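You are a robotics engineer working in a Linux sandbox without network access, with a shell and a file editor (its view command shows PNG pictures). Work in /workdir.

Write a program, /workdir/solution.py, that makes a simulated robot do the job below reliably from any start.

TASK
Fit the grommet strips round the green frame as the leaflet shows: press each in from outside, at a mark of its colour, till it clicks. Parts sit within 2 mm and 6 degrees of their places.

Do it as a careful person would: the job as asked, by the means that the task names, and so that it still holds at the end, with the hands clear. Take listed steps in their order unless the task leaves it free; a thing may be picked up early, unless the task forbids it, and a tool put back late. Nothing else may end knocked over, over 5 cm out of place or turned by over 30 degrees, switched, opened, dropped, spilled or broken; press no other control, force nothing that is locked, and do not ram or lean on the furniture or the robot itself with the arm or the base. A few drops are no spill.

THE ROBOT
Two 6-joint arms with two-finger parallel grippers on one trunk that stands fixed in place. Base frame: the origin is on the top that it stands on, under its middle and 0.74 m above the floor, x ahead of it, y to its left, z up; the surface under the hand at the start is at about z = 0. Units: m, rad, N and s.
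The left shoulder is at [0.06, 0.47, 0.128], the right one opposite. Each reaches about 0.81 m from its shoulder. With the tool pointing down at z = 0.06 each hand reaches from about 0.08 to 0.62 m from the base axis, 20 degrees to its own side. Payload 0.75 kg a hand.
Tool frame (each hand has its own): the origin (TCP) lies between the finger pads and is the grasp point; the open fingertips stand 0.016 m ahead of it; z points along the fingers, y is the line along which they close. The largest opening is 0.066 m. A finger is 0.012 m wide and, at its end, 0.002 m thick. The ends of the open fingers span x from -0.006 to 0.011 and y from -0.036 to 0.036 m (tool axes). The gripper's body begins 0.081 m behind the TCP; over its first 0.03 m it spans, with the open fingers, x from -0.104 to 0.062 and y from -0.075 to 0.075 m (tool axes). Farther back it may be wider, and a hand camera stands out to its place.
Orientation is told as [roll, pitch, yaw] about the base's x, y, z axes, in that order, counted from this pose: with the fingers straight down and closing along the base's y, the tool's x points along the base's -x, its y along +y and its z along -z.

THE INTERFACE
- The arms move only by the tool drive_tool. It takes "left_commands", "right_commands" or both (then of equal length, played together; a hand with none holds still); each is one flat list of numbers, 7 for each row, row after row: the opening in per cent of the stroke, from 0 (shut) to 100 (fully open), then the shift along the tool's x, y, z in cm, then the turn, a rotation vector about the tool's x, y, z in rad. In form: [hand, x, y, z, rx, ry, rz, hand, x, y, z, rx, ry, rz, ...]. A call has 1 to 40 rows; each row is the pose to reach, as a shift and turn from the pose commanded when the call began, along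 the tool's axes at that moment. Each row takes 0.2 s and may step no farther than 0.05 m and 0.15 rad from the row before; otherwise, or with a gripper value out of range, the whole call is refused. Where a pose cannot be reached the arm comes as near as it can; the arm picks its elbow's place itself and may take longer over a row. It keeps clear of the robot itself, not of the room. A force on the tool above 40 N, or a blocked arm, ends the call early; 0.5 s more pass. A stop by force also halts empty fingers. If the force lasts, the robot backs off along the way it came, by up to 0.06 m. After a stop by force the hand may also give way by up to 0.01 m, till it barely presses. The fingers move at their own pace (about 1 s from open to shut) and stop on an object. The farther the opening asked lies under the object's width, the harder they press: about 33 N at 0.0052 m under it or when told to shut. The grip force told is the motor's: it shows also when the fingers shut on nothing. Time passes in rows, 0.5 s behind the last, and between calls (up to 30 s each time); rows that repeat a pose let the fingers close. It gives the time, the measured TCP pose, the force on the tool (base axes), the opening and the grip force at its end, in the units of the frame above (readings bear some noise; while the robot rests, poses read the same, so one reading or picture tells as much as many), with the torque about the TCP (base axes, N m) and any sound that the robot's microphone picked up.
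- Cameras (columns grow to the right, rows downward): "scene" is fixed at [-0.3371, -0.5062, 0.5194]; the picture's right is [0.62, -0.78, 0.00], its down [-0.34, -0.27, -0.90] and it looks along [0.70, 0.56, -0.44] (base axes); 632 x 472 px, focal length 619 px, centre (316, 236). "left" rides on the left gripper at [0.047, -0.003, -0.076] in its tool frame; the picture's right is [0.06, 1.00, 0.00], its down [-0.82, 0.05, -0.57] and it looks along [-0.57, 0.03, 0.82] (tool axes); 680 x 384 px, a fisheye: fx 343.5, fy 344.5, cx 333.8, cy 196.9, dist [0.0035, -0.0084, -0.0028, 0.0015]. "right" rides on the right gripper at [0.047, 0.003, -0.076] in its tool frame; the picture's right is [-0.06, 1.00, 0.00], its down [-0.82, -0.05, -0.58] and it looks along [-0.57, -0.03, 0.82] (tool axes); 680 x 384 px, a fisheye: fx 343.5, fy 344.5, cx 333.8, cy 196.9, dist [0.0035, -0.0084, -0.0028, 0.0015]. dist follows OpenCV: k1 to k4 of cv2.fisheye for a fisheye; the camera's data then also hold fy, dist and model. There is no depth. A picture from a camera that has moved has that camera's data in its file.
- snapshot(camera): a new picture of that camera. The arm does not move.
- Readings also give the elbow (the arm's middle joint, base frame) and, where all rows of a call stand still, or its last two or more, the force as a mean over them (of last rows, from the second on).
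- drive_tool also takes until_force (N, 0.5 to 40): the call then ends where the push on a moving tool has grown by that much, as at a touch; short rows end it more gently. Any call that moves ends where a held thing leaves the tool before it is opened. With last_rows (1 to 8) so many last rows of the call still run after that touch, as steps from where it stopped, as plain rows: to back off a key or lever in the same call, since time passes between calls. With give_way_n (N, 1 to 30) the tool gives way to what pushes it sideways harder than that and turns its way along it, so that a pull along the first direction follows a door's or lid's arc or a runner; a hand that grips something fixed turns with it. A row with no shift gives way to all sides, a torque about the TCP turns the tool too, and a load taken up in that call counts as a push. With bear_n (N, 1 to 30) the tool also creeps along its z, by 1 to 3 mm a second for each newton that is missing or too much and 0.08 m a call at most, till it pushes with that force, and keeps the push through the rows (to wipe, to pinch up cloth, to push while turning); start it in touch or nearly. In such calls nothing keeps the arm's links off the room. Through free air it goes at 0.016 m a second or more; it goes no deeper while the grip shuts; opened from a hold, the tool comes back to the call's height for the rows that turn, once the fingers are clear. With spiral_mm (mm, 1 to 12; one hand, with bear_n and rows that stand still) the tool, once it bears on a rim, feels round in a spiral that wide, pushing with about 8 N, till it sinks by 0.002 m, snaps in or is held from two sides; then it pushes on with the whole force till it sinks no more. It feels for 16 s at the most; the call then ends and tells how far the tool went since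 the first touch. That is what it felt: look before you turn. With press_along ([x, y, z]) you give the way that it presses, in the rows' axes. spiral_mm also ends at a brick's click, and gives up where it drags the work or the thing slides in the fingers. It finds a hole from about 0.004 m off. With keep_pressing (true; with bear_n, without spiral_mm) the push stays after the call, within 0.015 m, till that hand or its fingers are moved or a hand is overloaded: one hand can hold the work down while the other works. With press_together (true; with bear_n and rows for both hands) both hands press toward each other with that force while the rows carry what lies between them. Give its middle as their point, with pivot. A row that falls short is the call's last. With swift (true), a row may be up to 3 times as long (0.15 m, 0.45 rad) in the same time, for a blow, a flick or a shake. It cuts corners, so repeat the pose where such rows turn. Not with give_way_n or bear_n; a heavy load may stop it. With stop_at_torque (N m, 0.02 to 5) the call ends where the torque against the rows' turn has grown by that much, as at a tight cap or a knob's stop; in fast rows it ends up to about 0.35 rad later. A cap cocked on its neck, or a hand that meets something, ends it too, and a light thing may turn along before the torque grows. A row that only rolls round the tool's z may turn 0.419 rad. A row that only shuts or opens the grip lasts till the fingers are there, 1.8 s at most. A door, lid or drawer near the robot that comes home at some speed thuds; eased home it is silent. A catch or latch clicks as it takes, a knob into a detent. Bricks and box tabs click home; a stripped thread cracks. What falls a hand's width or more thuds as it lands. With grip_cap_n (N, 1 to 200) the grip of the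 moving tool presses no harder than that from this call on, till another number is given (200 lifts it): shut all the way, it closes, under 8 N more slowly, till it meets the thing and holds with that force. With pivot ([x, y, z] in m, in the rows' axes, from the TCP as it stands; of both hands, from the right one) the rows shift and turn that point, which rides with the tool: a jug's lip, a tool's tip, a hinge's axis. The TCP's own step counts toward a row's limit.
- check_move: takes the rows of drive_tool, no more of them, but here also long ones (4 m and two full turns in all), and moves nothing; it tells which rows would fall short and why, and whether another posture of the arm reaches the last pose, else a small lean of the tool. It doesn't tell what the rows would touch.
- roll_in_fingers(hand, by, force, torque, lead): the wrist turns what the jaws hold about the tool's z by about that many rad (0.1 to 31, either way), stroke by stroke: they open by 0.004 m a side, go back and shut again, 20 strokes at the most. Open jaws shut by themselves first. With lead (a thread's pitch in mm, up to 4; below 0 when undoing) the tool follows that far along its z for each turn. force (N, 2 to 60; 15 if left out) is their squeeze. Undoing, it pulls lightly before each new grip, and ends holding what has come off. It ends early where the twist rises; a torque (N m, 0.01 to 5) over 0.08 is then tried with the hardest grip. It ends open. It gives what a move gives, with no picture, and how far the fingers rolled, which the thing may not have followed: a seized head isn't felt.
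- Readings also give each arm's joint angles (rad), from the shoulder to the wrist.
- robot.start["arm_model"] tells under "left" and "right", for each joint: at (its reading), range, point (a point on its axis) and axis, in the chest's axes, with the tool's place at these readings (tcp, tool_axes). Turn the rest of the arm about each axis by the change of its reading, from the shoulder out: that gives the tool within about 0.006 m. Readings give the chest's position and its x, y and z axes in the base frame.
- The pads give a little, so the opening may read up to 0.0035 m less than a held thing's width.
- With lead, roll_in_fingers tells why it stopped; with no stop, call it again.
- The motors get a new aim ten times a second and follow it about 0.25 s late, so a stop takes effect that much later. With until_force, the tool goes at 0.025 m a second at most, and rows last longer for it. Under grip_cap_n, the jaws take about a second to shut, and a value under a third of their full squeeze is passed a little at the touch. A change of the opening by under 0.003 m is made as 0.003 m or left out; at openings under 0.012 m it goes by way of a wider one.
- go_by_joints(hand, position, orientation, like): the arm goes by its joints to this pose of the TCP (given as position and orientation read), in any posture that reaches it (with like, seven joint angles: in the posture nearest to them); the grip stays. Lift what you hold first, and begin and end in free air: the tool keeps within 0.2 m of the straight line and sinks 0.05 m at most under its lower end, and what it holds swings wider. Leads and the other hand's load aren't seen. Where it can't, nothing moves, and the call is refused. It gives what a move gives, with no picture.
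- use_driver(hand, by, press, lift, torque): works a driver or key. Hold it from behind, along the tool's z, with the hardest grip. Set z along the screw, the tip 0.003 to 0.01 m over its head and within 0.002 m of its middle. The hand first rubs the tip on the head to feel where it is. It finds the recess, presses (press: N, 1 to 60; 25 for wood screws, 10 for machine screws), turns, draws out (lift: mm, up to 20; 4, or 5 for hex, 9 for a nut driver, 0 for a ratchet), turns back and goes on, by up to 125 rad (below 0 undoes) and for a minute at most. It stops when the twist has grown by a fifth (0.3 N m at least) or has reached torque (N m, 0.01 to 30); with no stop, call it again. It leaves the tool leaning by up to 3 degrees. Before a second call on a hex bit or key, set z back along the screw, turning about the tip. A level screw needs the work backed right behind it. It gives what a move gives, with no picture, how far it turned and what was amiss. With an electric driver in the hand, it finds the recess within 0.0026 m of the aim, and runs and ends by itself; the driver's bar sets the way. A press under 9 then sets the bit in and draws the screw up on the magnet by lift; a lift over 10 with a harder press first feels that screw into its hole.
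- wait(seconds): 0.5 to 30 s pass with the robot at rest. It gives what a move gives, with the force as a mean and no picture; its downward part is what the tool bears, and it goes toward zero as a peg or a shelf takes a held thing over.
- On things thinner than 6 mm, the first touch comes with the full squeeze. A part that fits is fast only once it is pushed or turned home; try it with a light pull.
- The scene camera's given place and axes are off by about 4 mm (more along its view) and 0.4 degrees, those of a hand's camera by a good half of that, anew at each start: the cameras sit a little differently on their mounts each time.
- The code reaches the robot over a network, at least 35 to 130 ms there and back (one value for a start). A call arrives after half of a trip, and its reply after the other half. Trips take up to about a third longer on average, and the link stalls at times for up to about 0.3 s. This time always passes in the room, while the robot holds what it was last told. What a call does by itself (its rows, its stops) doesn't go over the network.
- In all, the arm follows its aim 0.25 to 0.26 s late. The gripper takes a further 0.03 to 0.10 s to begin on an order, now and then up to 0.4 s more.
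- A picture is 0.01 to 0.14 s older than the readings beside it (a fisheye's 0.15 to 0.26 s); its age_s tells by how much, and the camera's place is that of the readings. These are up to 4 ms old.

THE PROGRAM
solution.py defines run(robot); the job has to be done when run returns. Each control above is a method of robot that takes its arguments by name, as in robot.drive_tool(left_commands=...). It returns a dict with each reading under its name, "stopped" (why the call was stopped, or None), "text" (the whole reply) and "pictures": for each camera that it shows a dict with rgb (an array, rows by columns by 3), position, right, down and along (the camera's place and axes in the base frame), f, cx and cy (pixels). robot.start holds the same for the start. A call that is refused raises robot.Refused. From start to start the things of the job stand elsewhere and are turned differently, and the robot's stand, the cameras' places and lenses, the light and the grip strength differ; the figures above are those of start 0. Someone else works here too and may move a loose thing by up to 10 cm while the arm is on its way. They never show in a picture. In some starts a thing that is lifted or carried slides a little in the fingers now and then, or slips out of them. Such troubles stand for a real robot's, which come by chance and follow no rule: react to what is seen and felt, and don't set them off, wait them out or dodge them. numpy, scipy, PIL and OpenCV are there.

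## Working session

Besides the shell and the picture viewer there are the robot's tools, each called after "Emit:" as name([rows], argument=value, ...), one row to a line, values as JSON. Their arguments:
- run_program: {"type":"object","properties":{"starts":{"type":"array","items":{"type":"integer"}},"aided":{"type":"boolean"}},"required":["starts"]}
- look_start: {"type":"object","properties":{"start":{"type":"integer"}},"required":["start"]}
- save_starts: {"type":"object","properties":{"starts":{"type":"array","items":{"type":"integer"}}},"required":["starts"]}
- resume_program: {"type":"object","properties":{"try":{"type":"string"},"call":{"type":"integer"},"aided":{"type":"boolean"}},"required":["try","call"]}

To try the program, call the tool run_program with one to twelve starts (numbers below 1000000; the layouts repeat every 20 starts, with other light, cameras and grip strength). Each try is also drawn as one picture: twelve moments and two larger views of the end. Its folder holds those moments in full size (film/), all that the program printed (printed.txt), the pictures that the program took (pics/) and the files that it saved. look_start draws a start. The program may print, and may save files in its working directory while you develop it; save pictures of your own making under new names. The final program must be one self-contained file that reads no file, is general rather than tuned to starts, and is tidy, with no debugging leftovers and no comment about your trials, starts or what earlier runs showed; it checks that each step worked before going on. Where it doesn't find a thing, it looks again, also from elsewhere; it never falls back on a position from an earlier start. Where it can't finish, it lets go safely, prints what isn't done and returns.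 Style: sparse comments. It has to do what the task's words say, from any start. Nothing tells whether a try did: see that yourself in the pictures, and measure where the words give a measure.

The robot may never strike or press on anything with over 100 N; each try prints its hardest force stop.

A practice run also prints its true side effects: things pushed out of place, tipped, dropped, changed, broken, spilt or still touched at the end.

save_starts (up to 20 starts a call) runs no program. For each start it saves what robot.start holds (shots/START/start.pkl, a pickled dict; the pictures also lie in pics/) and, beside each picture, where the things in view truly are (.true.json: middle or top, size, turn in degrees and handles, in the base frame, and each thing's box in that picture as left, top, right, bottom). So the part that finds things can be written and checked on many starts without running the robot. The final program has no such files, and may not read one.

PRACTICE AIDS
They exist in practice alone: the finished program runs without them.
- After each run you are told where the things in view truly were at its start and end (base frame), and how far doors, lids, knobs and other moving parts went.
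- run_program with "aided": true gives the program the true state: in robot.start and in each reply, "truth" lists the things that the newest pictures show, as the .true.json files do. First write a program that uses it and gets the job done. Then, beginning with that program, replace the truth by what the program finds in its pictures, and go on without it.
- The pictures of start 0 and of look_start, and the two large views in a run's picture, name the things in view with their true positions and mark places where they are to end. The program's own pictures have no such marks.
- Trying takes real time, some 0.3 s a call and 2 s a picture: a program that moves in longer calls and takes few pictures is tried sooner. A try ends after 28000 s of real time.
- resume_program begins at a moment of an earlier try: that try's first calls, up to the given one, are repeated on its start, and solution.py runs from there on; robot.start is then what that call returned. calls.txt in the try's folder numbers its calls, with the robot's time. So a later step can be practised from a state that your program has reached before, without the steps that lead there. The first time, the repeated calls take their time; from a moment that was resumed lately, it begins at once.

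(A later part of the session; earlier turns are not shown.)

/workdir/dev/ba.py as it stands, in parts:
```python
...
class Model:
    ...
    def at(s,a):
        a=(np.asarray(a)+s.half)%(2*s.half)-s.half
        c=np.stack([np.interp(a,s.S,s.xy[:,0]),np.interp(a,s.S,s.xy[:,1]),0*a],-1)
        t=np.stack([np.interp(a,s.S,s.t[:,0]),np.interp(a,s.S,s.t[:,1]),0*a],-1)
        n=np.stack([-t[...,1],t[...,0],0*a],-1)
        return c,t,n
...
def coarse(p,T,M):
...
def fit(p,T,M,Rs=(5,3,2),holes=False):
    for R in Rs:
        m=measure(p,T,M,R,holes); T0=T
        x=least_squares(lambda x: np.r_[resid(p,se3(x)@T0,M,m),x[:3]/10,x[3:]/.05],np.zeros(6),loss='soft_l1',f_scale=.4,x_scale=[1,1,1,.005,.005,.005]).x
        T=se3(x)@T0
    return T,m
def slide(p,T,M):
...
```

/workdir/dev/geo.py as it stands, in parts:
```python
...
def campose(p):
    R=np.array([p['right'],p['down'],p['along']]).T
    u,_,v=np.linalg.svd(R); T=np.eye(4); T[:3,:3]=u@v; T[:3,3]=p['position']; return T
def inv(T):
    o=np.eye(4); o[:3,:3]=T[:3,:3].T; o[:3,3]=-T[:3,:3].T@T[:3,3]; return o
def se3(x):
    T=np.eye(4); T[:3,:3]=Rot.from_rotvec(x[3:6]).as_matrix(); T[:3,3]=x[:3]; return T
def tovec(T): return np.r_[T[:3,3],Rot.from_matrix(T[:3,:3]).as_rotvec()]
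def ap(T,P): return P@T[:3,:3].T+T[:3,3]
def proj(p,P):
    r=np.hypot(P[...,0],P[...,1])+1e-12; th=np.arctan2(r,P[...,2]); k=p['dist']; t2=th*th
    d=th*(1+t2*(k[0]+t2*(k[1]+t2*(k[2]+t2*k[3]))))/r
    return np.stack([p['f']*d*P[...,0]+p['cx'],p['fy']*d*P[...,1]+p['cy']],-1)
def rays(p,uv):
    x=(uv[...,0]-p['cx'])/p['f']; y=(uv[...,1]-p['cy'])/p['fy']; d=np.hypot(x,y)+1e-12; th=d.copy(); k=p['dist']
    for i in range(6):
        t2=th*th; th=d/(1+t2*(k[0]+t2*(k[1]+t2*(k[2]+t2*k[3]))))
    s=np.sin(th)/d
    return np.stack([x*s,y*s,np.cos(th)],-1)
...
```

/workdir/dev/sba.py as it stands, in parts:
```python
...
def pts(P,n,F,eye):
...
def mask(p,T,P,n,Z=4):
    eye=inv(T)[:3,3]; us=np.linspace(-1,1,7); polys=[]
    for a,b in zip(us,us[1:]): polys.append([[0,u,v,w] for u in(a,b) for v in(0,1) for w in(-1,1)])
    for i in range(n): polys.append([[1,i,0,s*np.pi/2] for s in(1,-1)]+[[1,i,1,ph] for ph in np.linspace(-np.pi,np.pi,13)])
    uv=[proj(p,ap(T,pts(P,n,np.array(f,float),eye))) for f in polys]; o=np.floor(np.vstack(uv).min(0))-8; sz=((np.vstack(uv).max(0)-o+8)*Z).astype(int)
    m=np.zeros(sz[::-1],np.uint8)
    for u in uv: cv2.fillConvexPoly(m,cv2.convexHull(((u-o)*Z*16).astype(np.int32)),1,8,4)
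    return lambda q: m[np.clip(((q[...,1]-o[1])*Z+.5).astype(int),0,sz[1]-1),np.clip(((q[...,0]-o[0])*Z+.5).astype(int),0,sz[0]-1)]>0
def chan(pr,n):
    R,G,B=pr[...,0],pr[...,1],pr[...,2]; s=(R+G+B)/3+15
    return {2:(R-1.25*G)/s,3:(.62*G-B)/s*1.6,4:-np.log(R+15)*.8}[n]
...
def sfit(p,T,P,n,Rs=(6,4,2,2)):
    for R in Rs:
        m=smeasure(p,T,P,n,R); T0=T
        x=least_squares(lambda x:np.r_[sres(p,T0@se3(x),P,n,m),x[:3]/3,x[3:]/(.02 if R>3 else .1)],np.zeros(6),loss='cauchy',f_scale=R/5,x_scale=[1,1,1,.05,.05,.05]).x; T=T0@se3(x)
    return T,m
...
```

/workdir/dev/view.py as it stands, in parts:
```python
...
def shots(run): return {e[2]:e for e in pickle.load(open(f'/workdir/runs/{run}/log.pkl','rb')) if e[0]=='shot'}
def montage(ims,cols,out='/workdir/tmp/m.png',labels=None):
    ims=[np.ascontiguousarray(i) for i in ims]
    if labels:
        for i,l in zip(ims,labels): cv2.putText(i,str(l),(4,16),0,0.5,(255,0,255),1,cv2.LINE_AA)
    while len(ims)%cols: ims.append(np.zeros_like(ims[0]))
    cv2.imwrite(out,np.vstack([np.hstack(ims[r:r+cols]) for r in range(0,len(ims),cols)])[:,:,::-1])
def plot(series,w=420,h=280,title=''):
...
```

View /workdir/tmp/m2.png

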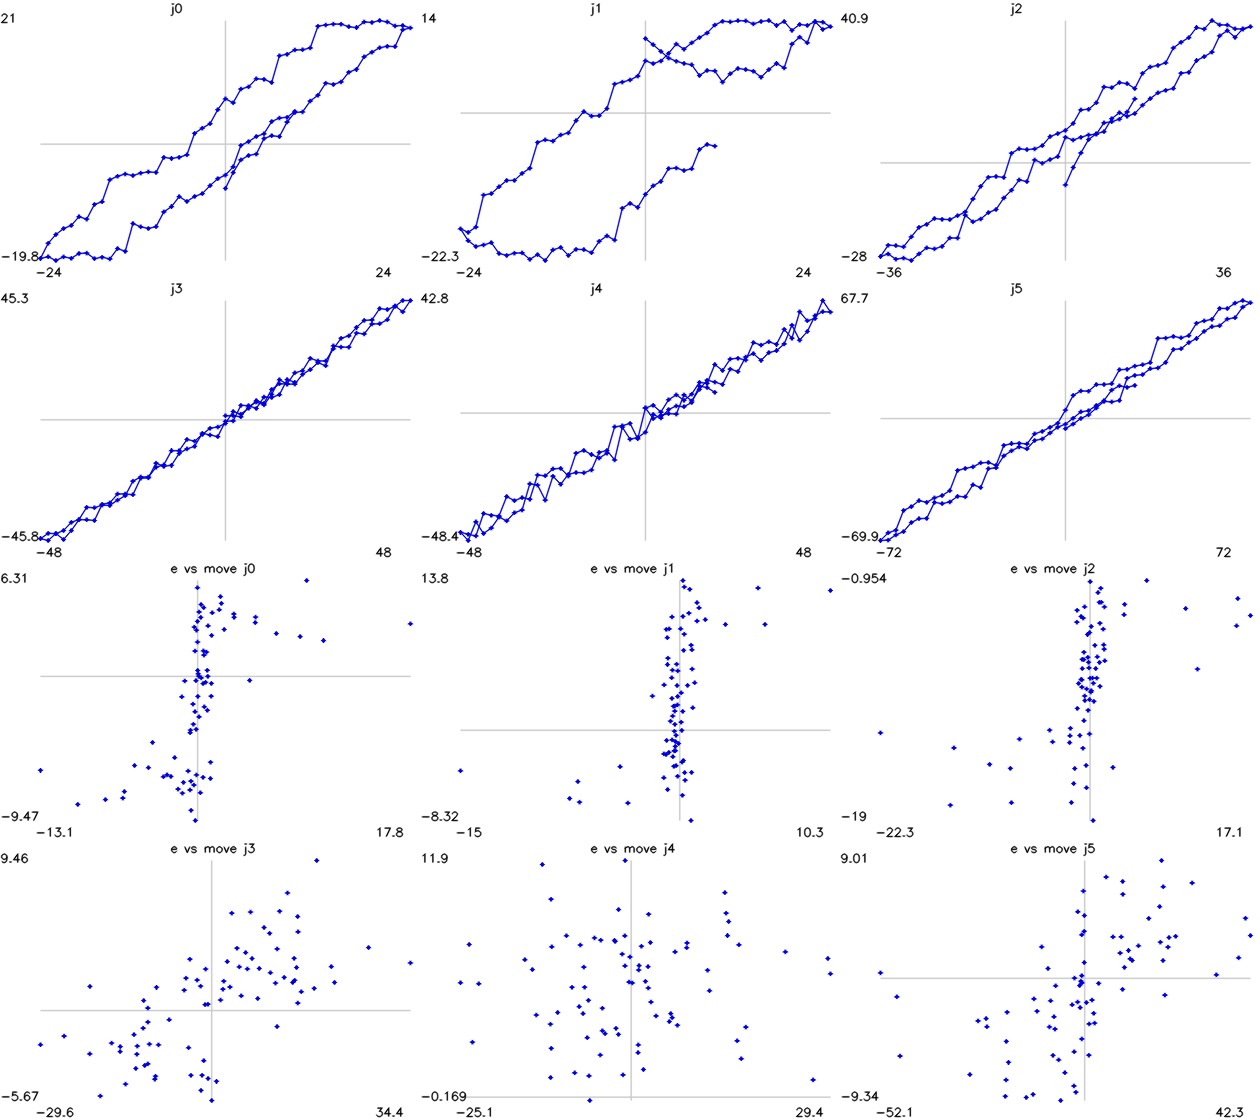

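```bash
cd /workdir/dev; cat > lib2.py <<'EOF'
import pickle, time
np.set_printoptions(precision=2,suppress=True,linewidth=200)
R0=np.diag([-1.,1,-1])
def rpy(r,p,y): return Rot.from_euler('xyz',[r,p,y]).as_matrix()@R0
def pose(p,R=np.eye(3)):
    T=np.eye(4); T[:3,:3]=R; T[:3,3]=p; return T
def tool(p,yaw,pitch=0.): return pose(p,rpy(0,pitch,yaw))
def deg(v): return np.r_[v[:3],np.degrees(v[3:])]
LOG=[]
BAND=np.array([4.5,8.5,5,2,1.2,4.5])*1e-3
class Arm:
    def __init__(s,robot,side,g=100):
        s.r=robot; s.side=side; s.last=start=robot.start; s.g=g
        m=start['arm_model'][side]; s.idx=[0,1,3,4,5,6]
        s.at=np.array(m['at'])[s.idx]; s.pt=(np.array(m['point'])[s.idx]+start['chest position'])*1000; s.ax=np.array(m['axis'])[s.idx]; s.ax/=np.linalg.norm(s.ax,axis=1)[:,None]
        u,_,v=np.linalg.svd(np.array(m['tool_axes']).T); s.T0=pose((np.array(m['tcp'])+start['chest position'])*1000,u@v)
        s.cmd=s.meas(); s.X=inv(s.meas())@s.cam(start['pictures'][side]); s.mid=np.zeros(6)
    def cam(s,p):
        C=campose(p); C[:3,3]*=1000; return C
    def fk(s,q,jac=False):
        T=np.eye(4); pts=[];axs=[]
        for a,p,d in zip(s.ax,s.pt,q-s.at):
            pts.append(ap(T,p)); axs.append(T[:3,:3]@a)
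            R=Rot.from_rotvec(a*d).as_matrix(); T=T@pose(p-R@p,R)
        T=T@s.T0
        if not jac: return T
        return T,np.vstack([np.cross(axs,T[:3,3]-np.array(pts)).T,np.array(axs).T])
    def ik(s,G,q):
        for i in range(30):
            T,J=s.fk(q,True); e=np.r_[(G[:3,3]-T[:3,3])/1000,Rot.from_matrix(G[:3,:3]@T[:3,:3].T).as_rotvec()]; J[:3]/=1000
            d=np.linalg.solve(J.T@J+1e-6*np.eye(6),J.T@e); q=q+d/max(1,np.abs(d).max()/.3)
            if np.abs(d).max()<1e-6: break
        return q
    def meas(s): return pose(np.array(s.last[s.side+'_position'])*1000, rpy(*s.last[s.side+'_orientation']))
    def q(s): return s.ik(s.meas(),np.array(s.last[s.side+'_joint angles'])[s.idx])
    def path(s,Ts,g=None,**kw):
        g=s.g if g is None else g; rows=[]
        for T in Ts:
            v=tovec(inv(s.cmd)@T); rows+=[g,*(v[:3]/10),*v[3:]]
        s.last=s.r.drive_tool(**{s.side+'_commands':[float(v) for v in rows]},**kw); s.g=g; s.cmd=Ts[-1]
        LOG.append(('move',s.side,Ts[-1],g,kw,{k:v for k,v in s.last.items() if k not in('pictures',)}))
        if s.last['stopped']: print('STOP',s.last['stopped'])
        return s.last
    def go(s,T,step=35,ang=0.13,hold=0,**kw):
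        v=tovec(inv(s.cmd)@T); n=int(max(1,np.ceil(np.linalg.norm(v[:3])/step),np.ceil(np.linalg.norm(v[3:])/ang)))
        return s.path([s.cmd@se3(v*k/n) for k in range(1,n+1)]+[T]*hold,**kw)
    def shot(s,name,cam=None):
        o=s.r.snapshot(camera=cam or s.side); p=o['pictures'][cam or s.side]
        LOG.append(('shot',s.side,name,p,{k:v for k,v in s.last.items() if k not in('pictures',)},o.get('truth')))
        s.truth=o.get('truth'); return p
    def centre(s):
        q=s.ik(s.cmd,s.q()); e=[]
        for sg in (1,-1):
            s.path([s.fk(q+sg*2.2*BAND)]*3); e.append(q+sg*2.2*BAND-s.q())
        s.mid=(e[0]+e[1])/2; print('mid',s.mid*1e3,'band',(e[0]-e[1])/2*1e3)
    def fine(s,G,tol=.3,n=6,mask=np.ones(6)):
        for i in range(n):
            q=s.q(); goal=s.ik(G,q); d=goal-q; err=(G[:3,3]-s.meas()[:3,3])
            if np.abs(err).max()<tol and np.abs(d).max()<.01: break
            J=s.fk(q,True)[1]; qc=s.ik(s.cmd,q)
            big=abs(err[2])>tol or np.abs(err).max()>3
            if big:
                use=np.abs(d)>np.array([2,1.5,1,0,0,2])*1e-3
                cols=[j for j in range(6) if use[j] or j in(2,3,4)]
            else: cols=[3,4]+([5] if abs(d[5])>3e-3 else [])
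            Wt=np.array([1,1,1 if big else 0,20,20,60.]); e=np.r_[err,Rot.from_matrix(G[:3,:3]@s.meas()[:3,:3].T).as_rotvec()]
            dd=np.zeros(6); dd[cols]=np.linalg.lstsq(J[:,cols]*Wt[:,None],e*Wt,rcond=None)[0]
            new=q+s.mid+dd+np.sign(dd)*BAND
            for j in cols:
                if (new[j]-qc[j])*np.sign(dd[j])<abs(dd[j])*.7 and (qc[j]-q[j]-s.mid[j])*np.sign(dd[j])>0: new[j]=qc[j]+dd[j]*.7
            a=s.fk((qc+new)/2); b=s.fk(new); s.path([a,b,b])
        err=G[:3,3]-s.meas()[:3,3]; print('  fine',i,err); return err
def dump(): pickle.dump(LOG,open('log.pkl','wb'))
FP=np.array([113.351,7.462,0,-0.719,0,-0.127,0,-0.093,3.295,4.818,37.693,75.329,117.671,164.773,216.584,273.026,329.484,6.431,11.22,15.929,5.527,1.765,14.115,9.416,3.502,3.134,4.162,3.355,0,2.72])
M=Model(FP)
SP={n:np.array([L,4,5,.0087,9.4,9.6,1.58,0,1,0,1.8]) for n,L in((4,17.92),(3,13.33),(2,8.51))}
def findstrip(p,T,n):
    T=T.copy(); P=SP[n]; uv=proj(p,T[:3,3])
    ch=chan(p['rgb'].astype(np.float32),n); cov=mask(p,T,P,n); yy,xx=np.mgrid[-40:41,-70:71]; g=np.stack([xx,yy],-1)+uv.round(); tp=cov(g).astype(np.float32)
    reg=cv2.getRectSubPix(ch,(141+70,81+70),tuple(uv.round())); sc=cv2.matchTemplate(reg,tp,cv2.TM_CCOEFF_NORMED); _,v,_,loc=cv2.minMaxLoc(sc)
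    T[:3,3]=rays(p,uv+np.array(loc)-35)*np.linalg.norm(T[:3,3]); return sfit(p,T,P,n)
def place(k):
    c,t,n=M.at(k*9.416); x=-n; z=np.array([0,0,1.]); return pose(c+n*3.5,np.c_[x,np.cross(z,x),z])
EOF
cat > build.sh <<'EOF'
#!/bin/bash
cd /workdir/dev
( cat geo.py; sed '/^if __name__/,$d;/^from geo/d' ba.py; sed '/^if __name__/,$d;/^from geo/d' sba.py; cat lib2.py; cat ) > ../solution.py
EOF
chmod +x build.sh; ./build.sh <<'EOF'
def run(robot):
  try:
    A=Arm(robot,'right'); n=4
    W=pose([384-3,-131,13],Rot.from_rotvec([0,0,.05]).as_matrix())
    G=tool([-3,0,-2],0,-.17)@pose([0,0,-16])
    A.go(pose([0,0,45])@W@G,hold=2,g=75); A.centre()
    for h in (25,10,3,0):
        p=A.shot('s%d'%h); C=A.cam(p); T0=inv(C)@W
        T,m=findstrip(p,T0,n) if h==25 else sfit(p,T0,SP[n],n); W=C@T; print('strip',deg(tovec(W)),len(m[0]))
        A.fine(W@pose([0,0,h])@G)
    p=A.shot('pre'); T,m=sfit(p,inv(A.cam(p))@W,SP[n],n); print('in tool',deg(tovec(inv(G)@inv(A.X@T))))
    r=A.path([A.cmd]*6,g=0); print(r['text'])
    p=A.shot('held'); A.go(pose([0,0,60])@A.cmd,hold=2); p=A.shot('lift'); H,m=sfit(p,T,SP[n],n); print('in tool',deg(tovec(inv(G)@inv(A.X@H))),len(m[0]))
    F=pose([340,98.5,88]); P=place(35)
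    A.go(pose([0,0,80])@A.cmd); A.go(F@P@pose([-25,0,40])@inv(A.X@H),hold=2); A.centre()
    for i,(b,h) in enumerate([(-20,15),(-15,0),(-13,0),(-12,0)]):
        p=A.shot('f%d'%i); C=A.cam(p); T=inv(C)@F
        if i==0: T=coarse(p,T,M); T,m=fit(p,T,M,(5,3)); T=slide(p,T,M)
        T,m=fit(p,T,M,holes=True); F=C@T; H,ms=sfit(p,H,SP[n],n,(2,2)); print('frame',deg(tovec(F)),len(m[0]),'strip in place',deg(tovec(inv(T@P)@H)))
        A.fine(F@P@pose([b,0,h])@inv(A.X@H))
    p=A.shot('end')
  finally: dump()
EOF
```

```text
(no output)
```

Emit:
run_program(starts=[0], aided=true)

```text
start 0: the program ran to its end; ended at 77 s after 69 calls; force stops 0; side effects: none; picture: runs/009_start0/film.png
truly, at the start (base frame, m): frame jig middle [0.34, 0.309, 0.049], turned -90.0 degrees; short grommet strip middle [0.278, -0.312, 0.013], turned -87.0 degrees; short grommet strip middle [0.275, -0.25, 0.013], turned -87.0 degrees; medium grommet strip middle [0.336, -0.309, 0.013], turned -87.0 degrees; medium grommet strip middle [0.333, -0.247, 0.013], turned -87.0 degrees; long grommet strip middle [0.393, -0.295, 0.013], turned -87.0 degrees; long grommet strip middle [0.388, -0.213, 0.013], turned -87.0 degrees; long grommet strip middle [0.384, -0.131, 0.013], turned -87.0 degrees; long grommet strip middle [0.438, -0.292, 0.013], turned -87.0 degrees; long grommet strip middle [0.433, -0.21, 0.013], turned -87.0 degrees; long grommet strip middle [0.428, -0.129, 0.013], turned -87.0 degrees; medium grommet strip middle [0.329, -0.185, 0.013], turned -87.0 degrees; medium grommet strip middle [0.326, -0.123, 0.013], turned -87.0 degrees; short grommet strip middle [0.271, -0.188, 0.013], turned -87.0 degrees; short grommet strip middle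 [0.268, -0.127, 0.013], turned -87.0 degrees; grommet strip board middle [0.34, -0.216, 0.006], turned -87.0 degrees
truly, at the end (base frame, m): frame jig middle [0.34, 0.309, 0.049], turned -90.0 degrees; short grommet strip middle [0.278, -0.312, 0.013], turned -87.0 degrees; short grommet strip middle [0.275, -0.25, 0.013], turned -87.0 degrees; medium grommet strip middle [0.336, -0.309, 0.013], turned -87.0 degrees; medium grommet strip middle [0.333, -0.247, 0.013], turned -87.0 degrees; long grommet strip middle [0.393, -0.295, 0.013], turned -87.0 degrees; long grommet strip middle [0.388, -0.213, 0.013], turned -87.0 degrees; long grommet strip middle [0.353, -0.133, 0.013], turned -87.0 degrees; long grommet strip middle [0.438, -0.292, 0.013], turned -87.0 degrees; long grommet strip middle [0.433, -0.21, 0.013], turned -87.0 degrees; long grommet strip middle [0.428, -0.129, 0.013], turned -87.0 degrees; medium grommet strip middle [0.329, -0.185, 0.013], turned -87.0 degrees; medium grommet strip middle [0.326, -0.123, 0.013], turned -87.0 degrees; short grommet strip middle [0.271, -0.188, 0.013], turned -87.0 degrees; short grommet strip middle [0.268, -0.127, 0.013], turned -87.0 degrees; grommet strip board middle [0.34, -0.216, 0.006], turned -87.0 degrees
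mid [ 0.61 -4.02 -4.83  7.73 -1.21 -2.82] band [ 3.24 13.4   5.59  4.45  2.09  1.5 ]
strip [ 386.34 -131.8    16.6     0.27    1.36    2.07] 20
  fine 5 [-0.43  0.53 -1.41]
strip [ 385.97 -131.12   17.62   -0.15    2.7     2.68] 19
  fine 5 [-0.41 -0.29 -0.67]
strip [ 385.5  -133.15   18.15    0.04    3.6     1.84] 15
  fine 5 [-2.04 -1.53 -2.35]
strip [ 384.88 -130.05   17.7    -1.22    4.3     1.35] 16
  fine 5 [ 0.22  0.22 -1.34]
in tool [ 0.99 -1.06 -1.26 -0.4  -0.59 -2.63]
t: 36.9
left_position: [0.3471, 0.062, 0.2398]
left_orientation: [0.021, 0.014, -0.005]
left_force: [-0.2, -0.1, 0.9]
left_mean force: [0.0, -0.14, 0.04]
left_torque: [-0.01, 0.02, 0.0]
left_gripper_width: 0.066
left_finger_force: 0.0
left_joint angles: [0.958, 0.613, 0.0, 0.616, 0.0, 1.937, 0.951]
left_elbow: [0.187, 0.2891, 0.3391]
right_position: [0.3812, -0.129, 0.0334]
right_orientation: [-0.025, -0.098, 0.023]
right_force: [-1.2, 0.0, 0.4]
right_mean force: [-1.45, -1.56, 0.06]
right_torque: [-0.07, -0.01, -0.03]
right_gripper_width: 0.0
right_finger_force: 23.1
right_joint angles: [0.853, 0.476, 0.0, 1.56, -0.099, 1.059, 0.878]
right_elbow: [0.185, -0.326, 0.3672]
right joints allow a turn about the tool's z of: [2.094, -3.84]
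chest position: [-0.0001, -0.0, 0.128]
chest axes: [[1.0, 0.0, 0.0], [0.0, 1.0, 0.0], [0.0, 0.0, 1.0]]
in tool [-3.29 -0.11  3.15 -0.78 -0.6  -2.81] 18
mid [ 23.36 -22.1    4.94  19.93  -4.5  -14.58] band [ 9.34 18.46  7.3  -1.06 -1.75  3.72]
frame [340.78  99.04  81.1   -1.58  -0.39  -1.03] 8 strip in place [-38.25 -13.75  32.27  -1.28   0.03   1.01]
  fine 5 [-0.05  0.23  1.3 ]
frame [340.38  97.3   81.79  -1.55  -0.29  -0.94] 19 strip in place [-15.65  -0.55  11.01   0.14  -1.     0.07]
  fine 5 [ 0.86 -0.21 -0.39]
frame [339.72  97.41  82.49  -1.46  -0.14  -0.88] 2 strip in place [-14.26   0.48   1.29  -0.65   0.31   1.49]
  fine 5 [-1.2  -0.33 -0.39]
frame [340.8   97.45  81.98  -1.5   -0.39  -0.99] 6 strip in place [-13.93  -0.57   2.37  -1.78  -0.53   2.08]
  fine 5 [ 2.11 -2.13 -0.82]
```

```bash
cd /workdir/dev; python3 -c "
from view import *
S=shots('009_start0'); ks=list(S)[:8]
montage([S[k][3]['rgb'][:260,100:580] for k in ks],3,labels=ks)
"
```

```text
(no output)
```

View /workdir/tmp/m.png

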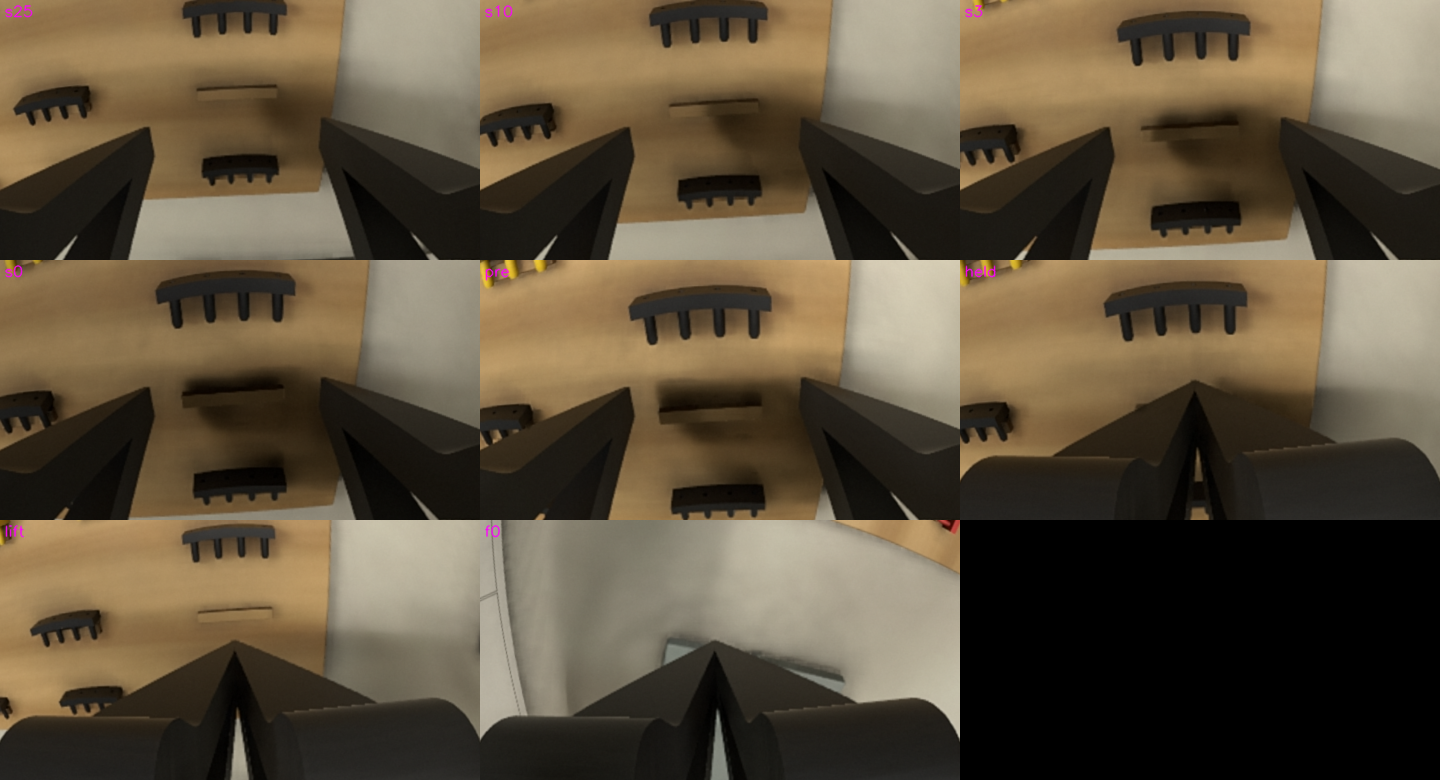

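```bash
cd /workdir/dev; cat > t9.py <<'EOF'
import sys,pickle
exec(open('../solution.py').read())
run_=sys.argv[1]; st=pickle.load(open('../shots/%s/start.pkl'%run_.split('start')[1],'rb'))
class R: start=st
A=Arm(R,sys.argv[2]); np.set_printoptions(precision=1,suppress=True,linewidth=200)
ql=None
for e in pickle.load(open(f'../runs/{run_}/log.pkl','rb')):
    if e[0]=='shot': print('shot',e[2]); continue
    if e[1]!=A.side: continue
    A.last=e[5]; q=A.q(); qc=A.ik(e[2],q)
    if ql is not None: print('dcmd',(qc-cl)*1e3,'dq',(q-ql)*1e3,'e',(qc-q)*1e3,'dp',A.meas()[:3,3]-pl, round(e[5]['t'],1))
    ql=q; cl=qc; pl=A.meas()[:3,3]
EOF
python3 t9.py 009_start0 right | cut -c1-190
```

```text
dcmd [ 9.9 18.7 11.   4.4  2.6  9.9] dq [10.4 16.2  0.3 -1.2 -3.4 13.9] e [ 3.9  9.4  0.8 12.2  0.9 -1.3] dp [-3.6  2.9 -7.4] 3.8
dcmd [-19.8 -37.4 -22.   -8.8  -5.3 -19.8] dq [-13.3 -10.6 -10.8   0.1  -1.1 -16.8] e [ -2.6 -17.4 -10.4   3.3  -3.3  -4.3] dp [ 7.2 -0.9  8.1] 5.0
shot s25
dcmd [-14.8  61.9  -4.5  37.  -22.4 -10.4] dq [-12.4  41.7  -9.8  29.6 -19.7  -8.6] e [-5.   2.8 -5.2 10.7 -6.  -6.1] dp [  2.8   2.6 -16.7] 6.4
dcmd [ 5.6 -6.9  7.2 -6.1 -0.5  3.3] dq [-0.2  0.9 -1.7 -2.3  1.7  0.9] e [ 0.8 -4.9  3.8  6.9 -8.2 -3.7] dp [ 0.5 -0.2  0.1] 7.6
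dcmd [-0.2 -8.5  2.5  4.5 -1.6  0.9] dq [ 0.7 -0.6  0.8  0.1 -6.4  0.7] e [ -0.1 -12.7   5.5  11.3  -3.4  -3.5] dp [0.4 1.1 0.2] 8.8
dcmd [ 0.7  8.7  1.7 -5.8  8.1  0.7] dq [-0.5 -0.6  3.  -2.1  2.7  0.9] e [ 1.1 -3.4  4.1  7.5  2.  -3.7] dp [-0.5 -1.5 -0.6] 10.0
dcmd [-0.5 -0.6 -9.   5.1  0.8  0.9] dq [ 0.5  0.7 -2.   4.   9.8  0.3] e [ 0.1 -4.7 -2.8  8.7 -7.  -3.2] dp [-1.5 -0.5  0. ] 11.1
dcmd [ 0.5  0.7 -2.  -5.2 -3.9  0.3] dq [-1.3 -0.7 -2.8 -2.2 -0.2 -2.5] e [  1.9  -3.3  -2.    5.7 -10.7  -0.3] dp [1.4 0.1 1.2] 12.3
shot s10
dcmd [-10.4  39.2   4.4  23.2 -13.7 -27.5] dq [ -1.5  32.6  -1.3  15.1 -22.2 -18. ] e [-7.   3.3  3.7 13.9 -2.2 -9.8] dp [ -0.2   3.  -14.7] 13.7
dcmd [-2.1 -7.3  1.   3.   6.6 -2.2] dq [ 0.9 -0.7  1.2 -0.7  4.7  3.3] e [-10.   -3.4   3.6  17.5  -0.3 -15.2] dp [-1.  -0.8 -0.1] 14.9
dcmd [-2.7 -0.7  1.   3.4 -4.1 -4.3] dq [ -5.8   0.1  -0.3   7.5   1.9 -11.7] e [-6.9 -4.1  5.  13.4 -6.3 -7.9] dp [ 0.8 -1.3 -0.1] 16.1
dcmd [ 7.5  0.1  1.   1.8 -2.5 10.7] dq [-0.5  0.9 -1.1  3.5 -3.1  2.6] e [ 1.2 -4.9  7.  11.8 -5.7  0.2] dp [ 0.3  0.9 -0.1] 17.3
dcmd [ -0.5   0.9 -11.8   0.5   8.8  -3. ] dq [ 0.5 -1.8  1.7 -1.3  5.9  1.1] e [ 0.1 -2.2 -6.5 13.5 -2.8 -3.9] dp [-1.  -1.2  0.3] 18.5
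dcmd [ 0.5 -1.8  9.2  0.2 -8.4  1.1] dq [-0.2  1.2 -2.2  0.5 -4.1 -0.5] e [ 0.8 -5.3  4.8 13.2 -7.2 -2.3] dp [0.9 1.1 0.1] 19.7
shot s3
dcmd [-10.1  18.6   7.2   6.6  -6.9   7.5] dq [ -2.2   8.    5.6   6.8 -13.4   4.3] e [-7.2  5.4  6.5 12.9 -0.7  0.8] dp [-0.2  0.2 -5.2] 21.1
dcmd [-2.1 -9.4  4.5  1.2  1.6 -3.6] dq [-0.8  0.1  1.1 -0.6  3.9  1.7] e [-8.5 -4.1  9.8 14.7 -3.  -4.5] dp [-0.4 -1.2 -0.4] 22.2
dcmd [-1.8  0.1  3.6  2.3 -2.2 -5.4] dq [-2.4  0.3  3.5  0.8 -1.7 -0.5] e [-7.9 -4.3  9.9 16.1 -3.5 -9.4] dp [ 0.1 -1.3 -1.1] 23.4
dcmd [ 8.6  0.3  0.8  1.3 -0.3 -1.1] dq [-0.7  0.4  4.7  5.6 -4.7 -2.2] e [ 1.3 -4.4  6.  11.8  0.8 -8.3] dp [-1.  -0.1 -1.5] 24.6
dcmd [ -0.7   0.4 -20.1  -8.1   4.4   5.5] dq [  1.1  -1.  -10.4  -3.6   9.4   0.2] e [-0.5 -3.  -3.7  7.4 -4.3 -3. ] dp [1.3 1.2 3.3] 25.8
dcmd [ 1.1 -1.  11.9 -3.1 -4.9  0.2] dq [-0.2  0.9 -1.9 -3.7 -3.   2.6] e [ 0.8 -4.9 10.   8.  -6.1 -5.4] dp [1.3 0.4 0.2] 27.0
shot s0
dcmd [ 12.9  35.6 -44.5  -5.   38.1  21.8] dq [ 10.1  24.1 -24.3  -8.4  30.6  21.2] e [  3.7   6.6 -10.2  11.4   1.5  -4.8] dp [-2.2  2.  -4.7] 28.4
dcmd [-3.1  1.8 -0.5  1.3  1.2 -5.9] dq [-0.4  5.  -3.4  6.4  2.4 -9.6] e [ 1.   3.5 -7.3  6.3  0.3 -1.2] dp [-0.6  0.7 -1.5] 29.6
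dcmd [ -0.4 -18.4  10.1  -4.1  -3.4   8.2] dq [ 0.9 -0.3 -0.5 -9.   4.4 12.4] e [ -0.3 -14.6   3.4  11.3  -7.4  -5.4] dp [ 0.5 -1.2  0.4] 30.8
dcmd [ 0.9 10.6 -8.2  2.3 -0.4 -7.4] dq [-0.9 -0.  -0.2  2.6 -7.3 -4.1] e [ 1.5 -4.  -4.6 10.9 -0.5 -8.6] dp [0.9 1.2 0.1] 32.0
dcmd [-0.9 -0.  -0.2  2.1  7.5 -2.4] dq [-0.2  0.3 -1.9  6.9  9.9 -9. ] e [ 0.8 -4.3 -3.   6.1 -2.9 -2. ] dp [-1.7 -0.4  0.2] 33.2
dcmd [-0.2  0.3 -1.9 -3.6  3.   8.6] dq [ 1.  -0.9 -2.4 -5.5  6.3  8.5] e [-0.4 -3.1 -2.5  8.  -6.2 -1.9] dp [ 0.2 -0.6  1.1] 34.4
shot pre
dcmd [-0.  0. -0.  0.  0. -0.] dq [ 0.1  1.  -2.1 -1.5 -4.9  2.8] e [-0.5 -4.1 -0.3  9.5 -1.3 -4.7] dp [1.2 1.1 0.2] 36.9
shot held
dcmd [ -0.  -74.9 -92.    6.8 166.2 -16.2] dq [ -1.3 -59.3 -83.6  10.8 165.4 -16.8] e [  0.8 -19.7  -8.7   5.5  -0.4  -4.2] dp [-1.8 -2.  50.2] 38.4
shot lift
dcmd [  -0.   -48.9 -195.2    4.6  243.2  -20.7] dq [  -0.1  -46.7 -197.2    3.3  242.   -17.8] e [  0.8 -21.9  -6.7   6.8   0.8  -7.1] dp [ 2.2  2.  79.5] 40.1
dcmd [   18.2   206.9  -206.2   236.9   -38.9 -1862.7] dq [  -15.9   185.8  -211.6   224.9   -35.1 -1846.1] e [ 35.   -0.8  -1.3  18.8  -3.  -23.7] dp [ 10.9  67.4 -25.3] 44.0
dcmd [ 9.9 18.7 11.   4.4  2.6  9.9] dq [12.2 21.5 -2.5  4.3  5.9 -2.9] e [ 32.7  -3.6  12.2  18.9  -6.3 -10.9] dp [ -6.    4.2 -10.5] 45.3
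dcmd [-19.8 -37.4 -22.   -8.8  -5.3 -19.8] dq [ -1.1  -0.5  -7.4 -10.9  -8.8 -12.4] e [ 14.  -40.6  -2.4  21.   -2.8 -18.3] dp [4.3 0.7 2.4] 46.5
shot f0
dcmd [ 55.3  41.   48.1   8.6 -42.5  62.8] dq [ 18.8  -0.9  33.6  14.3 -40.3  51.1] e [50.6  1.3 12.2 15.3 -5.  -6.6] dp [-9.4  8.3 -9.1] 48.0
dcmd [ 15.8  12.2 -14.4  -4.3   3.7   2.1] dq [15.6 18.1 -7.  -6.5  8.7 10.4] e [ 50.8  -4.6   4.8  17.5 -10.  -14.9] dp [-5.9  3.9 -7.7] 49.2
dcmd [  4.8 -17.5   9.    5.1  -4.5 -11.5] dq [-0.1  0.2  0.2 -0.3 -4.1 -5.1] e [ 55.7 -22.3  13.6  22.9 -10.4 -21.3] dp [ 0.6  0.5 -0.1] 50.4
dcmd [ 4.9  0.2  2.4  0.7 -1.4 -1.6] dq [ 0.8 -1.4  3.   0.7 -5.9  0.3] e [ 59.8 -20.7  12.9  22.8  -5.9 -23.3] dp [-0.1  0.7 -0.1] 51.6
dcmd [ 4.4 -1.4  2.   0.2  3.7 -2.1] dq [ 1.7  0.6  2.1  3.5  0.5 -4.3] e [ 62.5 -22.7  12.8  19.5  -2.7 -21. ] dp [-1.6  0.5 -0.9] 52.8
dcmd [-39.2   0.6  -7.8  11.5   1.6   6.4] dq [ 0.5 -0.6  6.1  7.2 -4.2 -1.8] e [ 22.9 -21.5  -1.1  23.8   3.1 -12.8] dp [-1.6  0.6 -1.3] 54.0
shot f1
dcmd [ 14.9  20.8  23.6 -22.8 -27.1  13.9] dq [  4.7   0.6  15.1  -8.3 -24.8   9.1] e [33.1 -1.3  7.4  9.4  0.8 -8. ] dp [ 0.2  1.4 -4.9] 55.6
dcmd [  3.6   8.9 -10.7  -6.    4.8   1.7] dq [ 2.7  4.7 -0.9 -5.2  4.5  2.4] e [34.   3.  -2.4  8.5  1.1 -8.7] dp [-0.9 -0.4 -2.4] 56.8
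dcmd [ 1.7  5.7 -1.7 -2.3  1.7 -5.9] dq [ 4.   8.3 -4.7 -7.4  3.5 -2.7] e [ 31.7   0.4   0.6  13.6  -0.7 -11.9] dp [-0.5  0.5 -3.2] 58.0
dcmd [ -8.4 -22.5  11.   -0.   -5.7   6.8] dq [ 0.1  0.5 -0.6 -1.1 -3.3  2.3] e [ 23.2 -22.6  12.1  14.6  -3.1  -7.4] dp [ 0.6  0.5 -0.1] 59.2
dcmd [ 0.1  0.5  0.8  8.   3.4 -7.1] dq [-0.6  0.4  0.5  3.7  2.4  0.5] e [ 23.9 -22.5  12.4  18.9  -2.1 -15.1] dp [-0.7 -0.2 -0.3] 60.4
dcmd [-0.6  0.4 -7.5 -2.4  1.4  0.5] dq [ 0.3 -0.1 -0.8  1.6  5.  -1.8] e [ 23.  -22.    5.8  14.8  -5.7 -12.8] dp [-0.9 -0.3  0.3] 61.6
shot f2
dcmd [  0.3  15.3 -13.   13.9   2.8  29.8] dq [-1.1  2.6 -3.5  8.   3.6 21.1] e [24.5 -9.2 -3.8 20.7 -6.5 -4. ] dp [-0.7  0.7 -0.1] 63.2
dcmd [-1.1  3.1 -2.4  3.  -2.6  3.2] dq [-0.3  2.5 -4.7 -0.   2.2  0. ] e [ 23.6  -8.6  -1.4  23.8 -11.3  -0.9] dp [0.5 0.4 0.1] 64.4
dcmd [-0.3  1.3 12.7  1.8 -3.9  2.9] dq [ -0.8  -0.    3.9   9.7 -11.6   1.2] e [24.1 -7.3  7.4 15.8 -3.6  0.7] dp [-0.2  2.  -0.8] 65.5
dcmd [-0.8  1.3 -9.9 -3.6  6.3  1.3] dq [-0.3 -0.3  1.3  2.2  1.7  3. ] e [23.7 -5.7 -3.8 10.   1.  -1. ] dp [-0.6 -0.3 -0.2] 66.8
dcmd [ -0.3 -16.4   8.7  -4.5   0.2 -13.5] dq [-0.   0.8 -2.1 -1.3  4.6  0.5] e [ 23.4 -22.9   7.    6.8  -3.4 -15.1] dp [-0.1 -0.5  0.1] 68.0
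dcmd [ 6.4  0.8  3.3 -7.2 -5.1  0.5] dq [  0.8  -0.3  -0.3 -11.   -6.9  -1.7] e [ 28.9 -21.8  10.6  10.6  -1.6 -12.9] dp [2.2 0.  0. ] 69.1
shot f3
dcmd [  1.8  33.2 -46.8  17.7  32.7  47.4] dq [  4.   19.3 -36.9  11.   37.5  35.3] e [26.7 -7.9  0.6 17.3 -6.5 -0.9] dp [-3.1  3.3  1. ] 70.7
dcmd [-3.3  4.1 -0.6 -8.  -2.4  8. ] dq [ 2.4  2.9 -3.5 -0.6  2.3  7.7] e [ 20.9  -6.8   3.4   9.9 -11.2  -0.6] dp [-0.8  0.9 -0.5] 72.0
dcmd [ -6.8   1.7  11.6  -1.2  -4.7 -14. ] dq [ 0.3  0.   1.8 -0.3 -9.7 -5.2] e [13.8 -5.1 13.2  8.9 -6.2 -9.4] dp [ 0.9  1.2 -0.5] 73.2
dcmd [-3.1  2.1  1.4 -2.2  7.1  5.9] dq [ 0.5 -1.   3.1 -2.7  2.6  1. ] e [10.2 -2.  11.5  9.4 -1.6 -4.4] dp [-0.6 -1.1 -0.5] 74.4
dcmd [ -3.5   2.8 -12.7  -0.4   1.2   4. ] dq [ 0.2  3.2 -3.3 -4.9  5.2  1.5] e [ 6.6 -2.5  2.1 13.9 -5.7 -1.9] dp [ 0.4 -0.8 -0.9] 75.7
dcmd [ -3.6 -19.6  11.4  12.4  -5.1   2.8] dq [-0.3 -0.5  2.   6.5 -5.5  6.8] e [  3.3 -21.6  11.5  19.8  -5.2  -6. ] dp [-0.4  1.2 -0.1] 76.9
shot end
```

```bash
cd /workdir/dev; ./build.sh <<'EOF'
def run(robot):
  try:
    A=Arm(robot,'right'); rec=[]
    T=tool([340,-150,110],0.3,-.17); A.go(T,hold=2); q0=A.ik(T,A.q()); c=np.zeros(6)
    def st(tag,j,d,rows=1):
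        c[j]+=d*1e-3; A.path([A.fk(q0+c)]*rows); rec.append((tag,c.copy(),A.meas(),np.array(A.last['right_joint angles'])[A.idx],A.fk(q0,True)[1]))
    for i in range(6): st('still',0,0)
    for j,d,n in((4,1,14),(3,1,18),(2,1,24),(1,1.5,26),(0,1,20)):
        for sg in(1,-1,1):
            for i in range(n): st('j%d'%j,j,sg*d)
    pickle.dump(rec,open('rec.pkl','wb'))
  finally: dump()
EOF
```

```text
(no output)
```

Emit:
run_program(starts=[0])

```text
start 0: the program ran to its end; ended at 252 s after 313 calls; force stops 0; side effects: none; picture: runs/010_start0/film.png
truly, at the start (base frame, m): frame jig middle [0.34, 0.309, 0.049], turned -90.0 degrees; short grommet strip middle [0.278, -0.312, 0.013], turned -87.0 degrees; short grommet strip middle [0.275, -0.25, 0.013], turned -87.0 degrees; medium grommet strip middle [0.336, -0.309, 0.013], turned -87.0 degrees; medium grommet strip middle [0.333, -0.247, 0.013], turned -87.0 degrees; long grommet strip middle [0.393, -0.295, 0.013], turned -87.0 degrees; long grommet strip middle [0.388, -0.213, 0.013], turned -87.0 degrees; long grommet strip middle [0.384, -0.131, 0.013], turned -87.0 degrees; long grommet strip middle [0.438, -0.292, 0.013], turned -87.0 degrees; long grommet strip middle [0.433, -0.21, 0.013], turned -87.0 degrees; long grommet strip middle [0.428, -0.129, 0.013], turned -87.0 degrees; medium grommet strip middle [0.329, -0.185, 0.013], turned -87.0 degrees; medium grommet strip middle [0.326, -0.123, 0.013], turned -87.0 degrees; short grommet strip middle [0.271, -0.188, 0.013], turned -87.0 degrees; short grommet strip middle [0.268, -0.127, 0.013], turned -87.0 degrees; grommet strip board middle [0.34, -0.216, 0.006], turned -87.0 degrees
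truly, at the end (base frame, m): frame jig middle [0.34, 0.309, 0.049], turned -90.0 degrees; short grommet strip middle [0.278, -0.312, 0.013], turned -87.0 degrees; short grommet strip middle [0.275, -0.25, 0.013], turned -87.0 degrees; medium grommet strip middle [0.336, -0.309, 0.013], turned -87.0 degrees; medium grommet strip middle [0.333, -0.247, 0.013], turned -87.0 degrees; long grommet strip middle [0.393, -0.295, 0.013], turned -87.0 degrees; long grommet strip middle [0.388, -0.213, 0.013], turned -87.0 degrees; long grommet strip middle [0.384, -0.131, 0.013], turned -87.0 degrees; long grommet strip middle [0.438, -0.292, 0.013], turned -87.0 degrees; long grommet strip middle [0.433, -0.21, 0.013], turned -87.0 degrees; long grommet strip middle [0.428, -0.129, 0.013], turned -87.0 degrees; medium grommet strip middle [0.329, -0.185, 0.013], turned -87.0 degrees; medium grommet strip middle [0.326, -0.123, 0.013], turned -87.0 degrees; short grommet strip middle [0.271, -0.188, 0.013], turned -87.0 degrees; short grommet strip middle [0.268, -0.127, 0.013], turned -87.0 degrees; grommet strip board middle [0.34, -0.216, 0.006], turned -87.0 degrees
```

```bash
cd /workdir/dev; python3 -c "
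from view import *
np.set_printoptions(precision=2,suppress=True,linewidth=200)
rec=pickle.load(open('../runs/010_start0/rec.pkl','rb'))
print(np.array([np.r_[r[2][:3,3],r[3]] for r in rec if r[0]=='still']))
ims=[]
for j in (4,3,2,1,0):
  R=[r for r in rec if r[0]=='j%d'%j]; c=np.array([r[1][j] for r in R])*1e3; P=np.array([r[2][:3,3] for r in R]); P-=P[0]; J=R[0][4][:3,j]; a=P@J/(J@J)*1e3; res=P-np.outer(a,J)/1e3
  q=np.array([r[3][j] for r in R]); 
  ims.append(plot([(c,a,1),(c,(q-q[0])*1e3,1)],title='j%d %.0f mm/rad'%(j,np.linalg.norm(J)),w=480,h=360)); print(j,np.abs(res).max(0))
montage(ims,3,out='../tmp/m2.png')
"
```

```text
[[ 342.8  -151.4   114.6     0.89    0.18    1.73   -0.11    1.08    0.64]
 [ 342.7  -151.5   114.4     0.89    0.18    1.73   -0.11    1.08    0.64]
 [ 342.7  -151.7   114.3     0.89    0.18    1.73   -0.11    1.08    0.64]
 [ 342.6  -151.7   114.1     0.89    0.18    1.73   -0.11    1.08    0.64]
 [ 342.5  -151.8   114.      0.89    0.18    1.73   -0.11    1.08    0.64]
 [ 342.5  -151.8   113.8     0.89    0.18    1.73   -0.11    1.08    0.64]]
4 [0.7  1.12 3.71]
3 [0.95 1.26 0.85]
2 [1.47 2.02 1.02]
1 [1.41 1.32 0.07]
0 [1.52 1.74 1.9 ]
```

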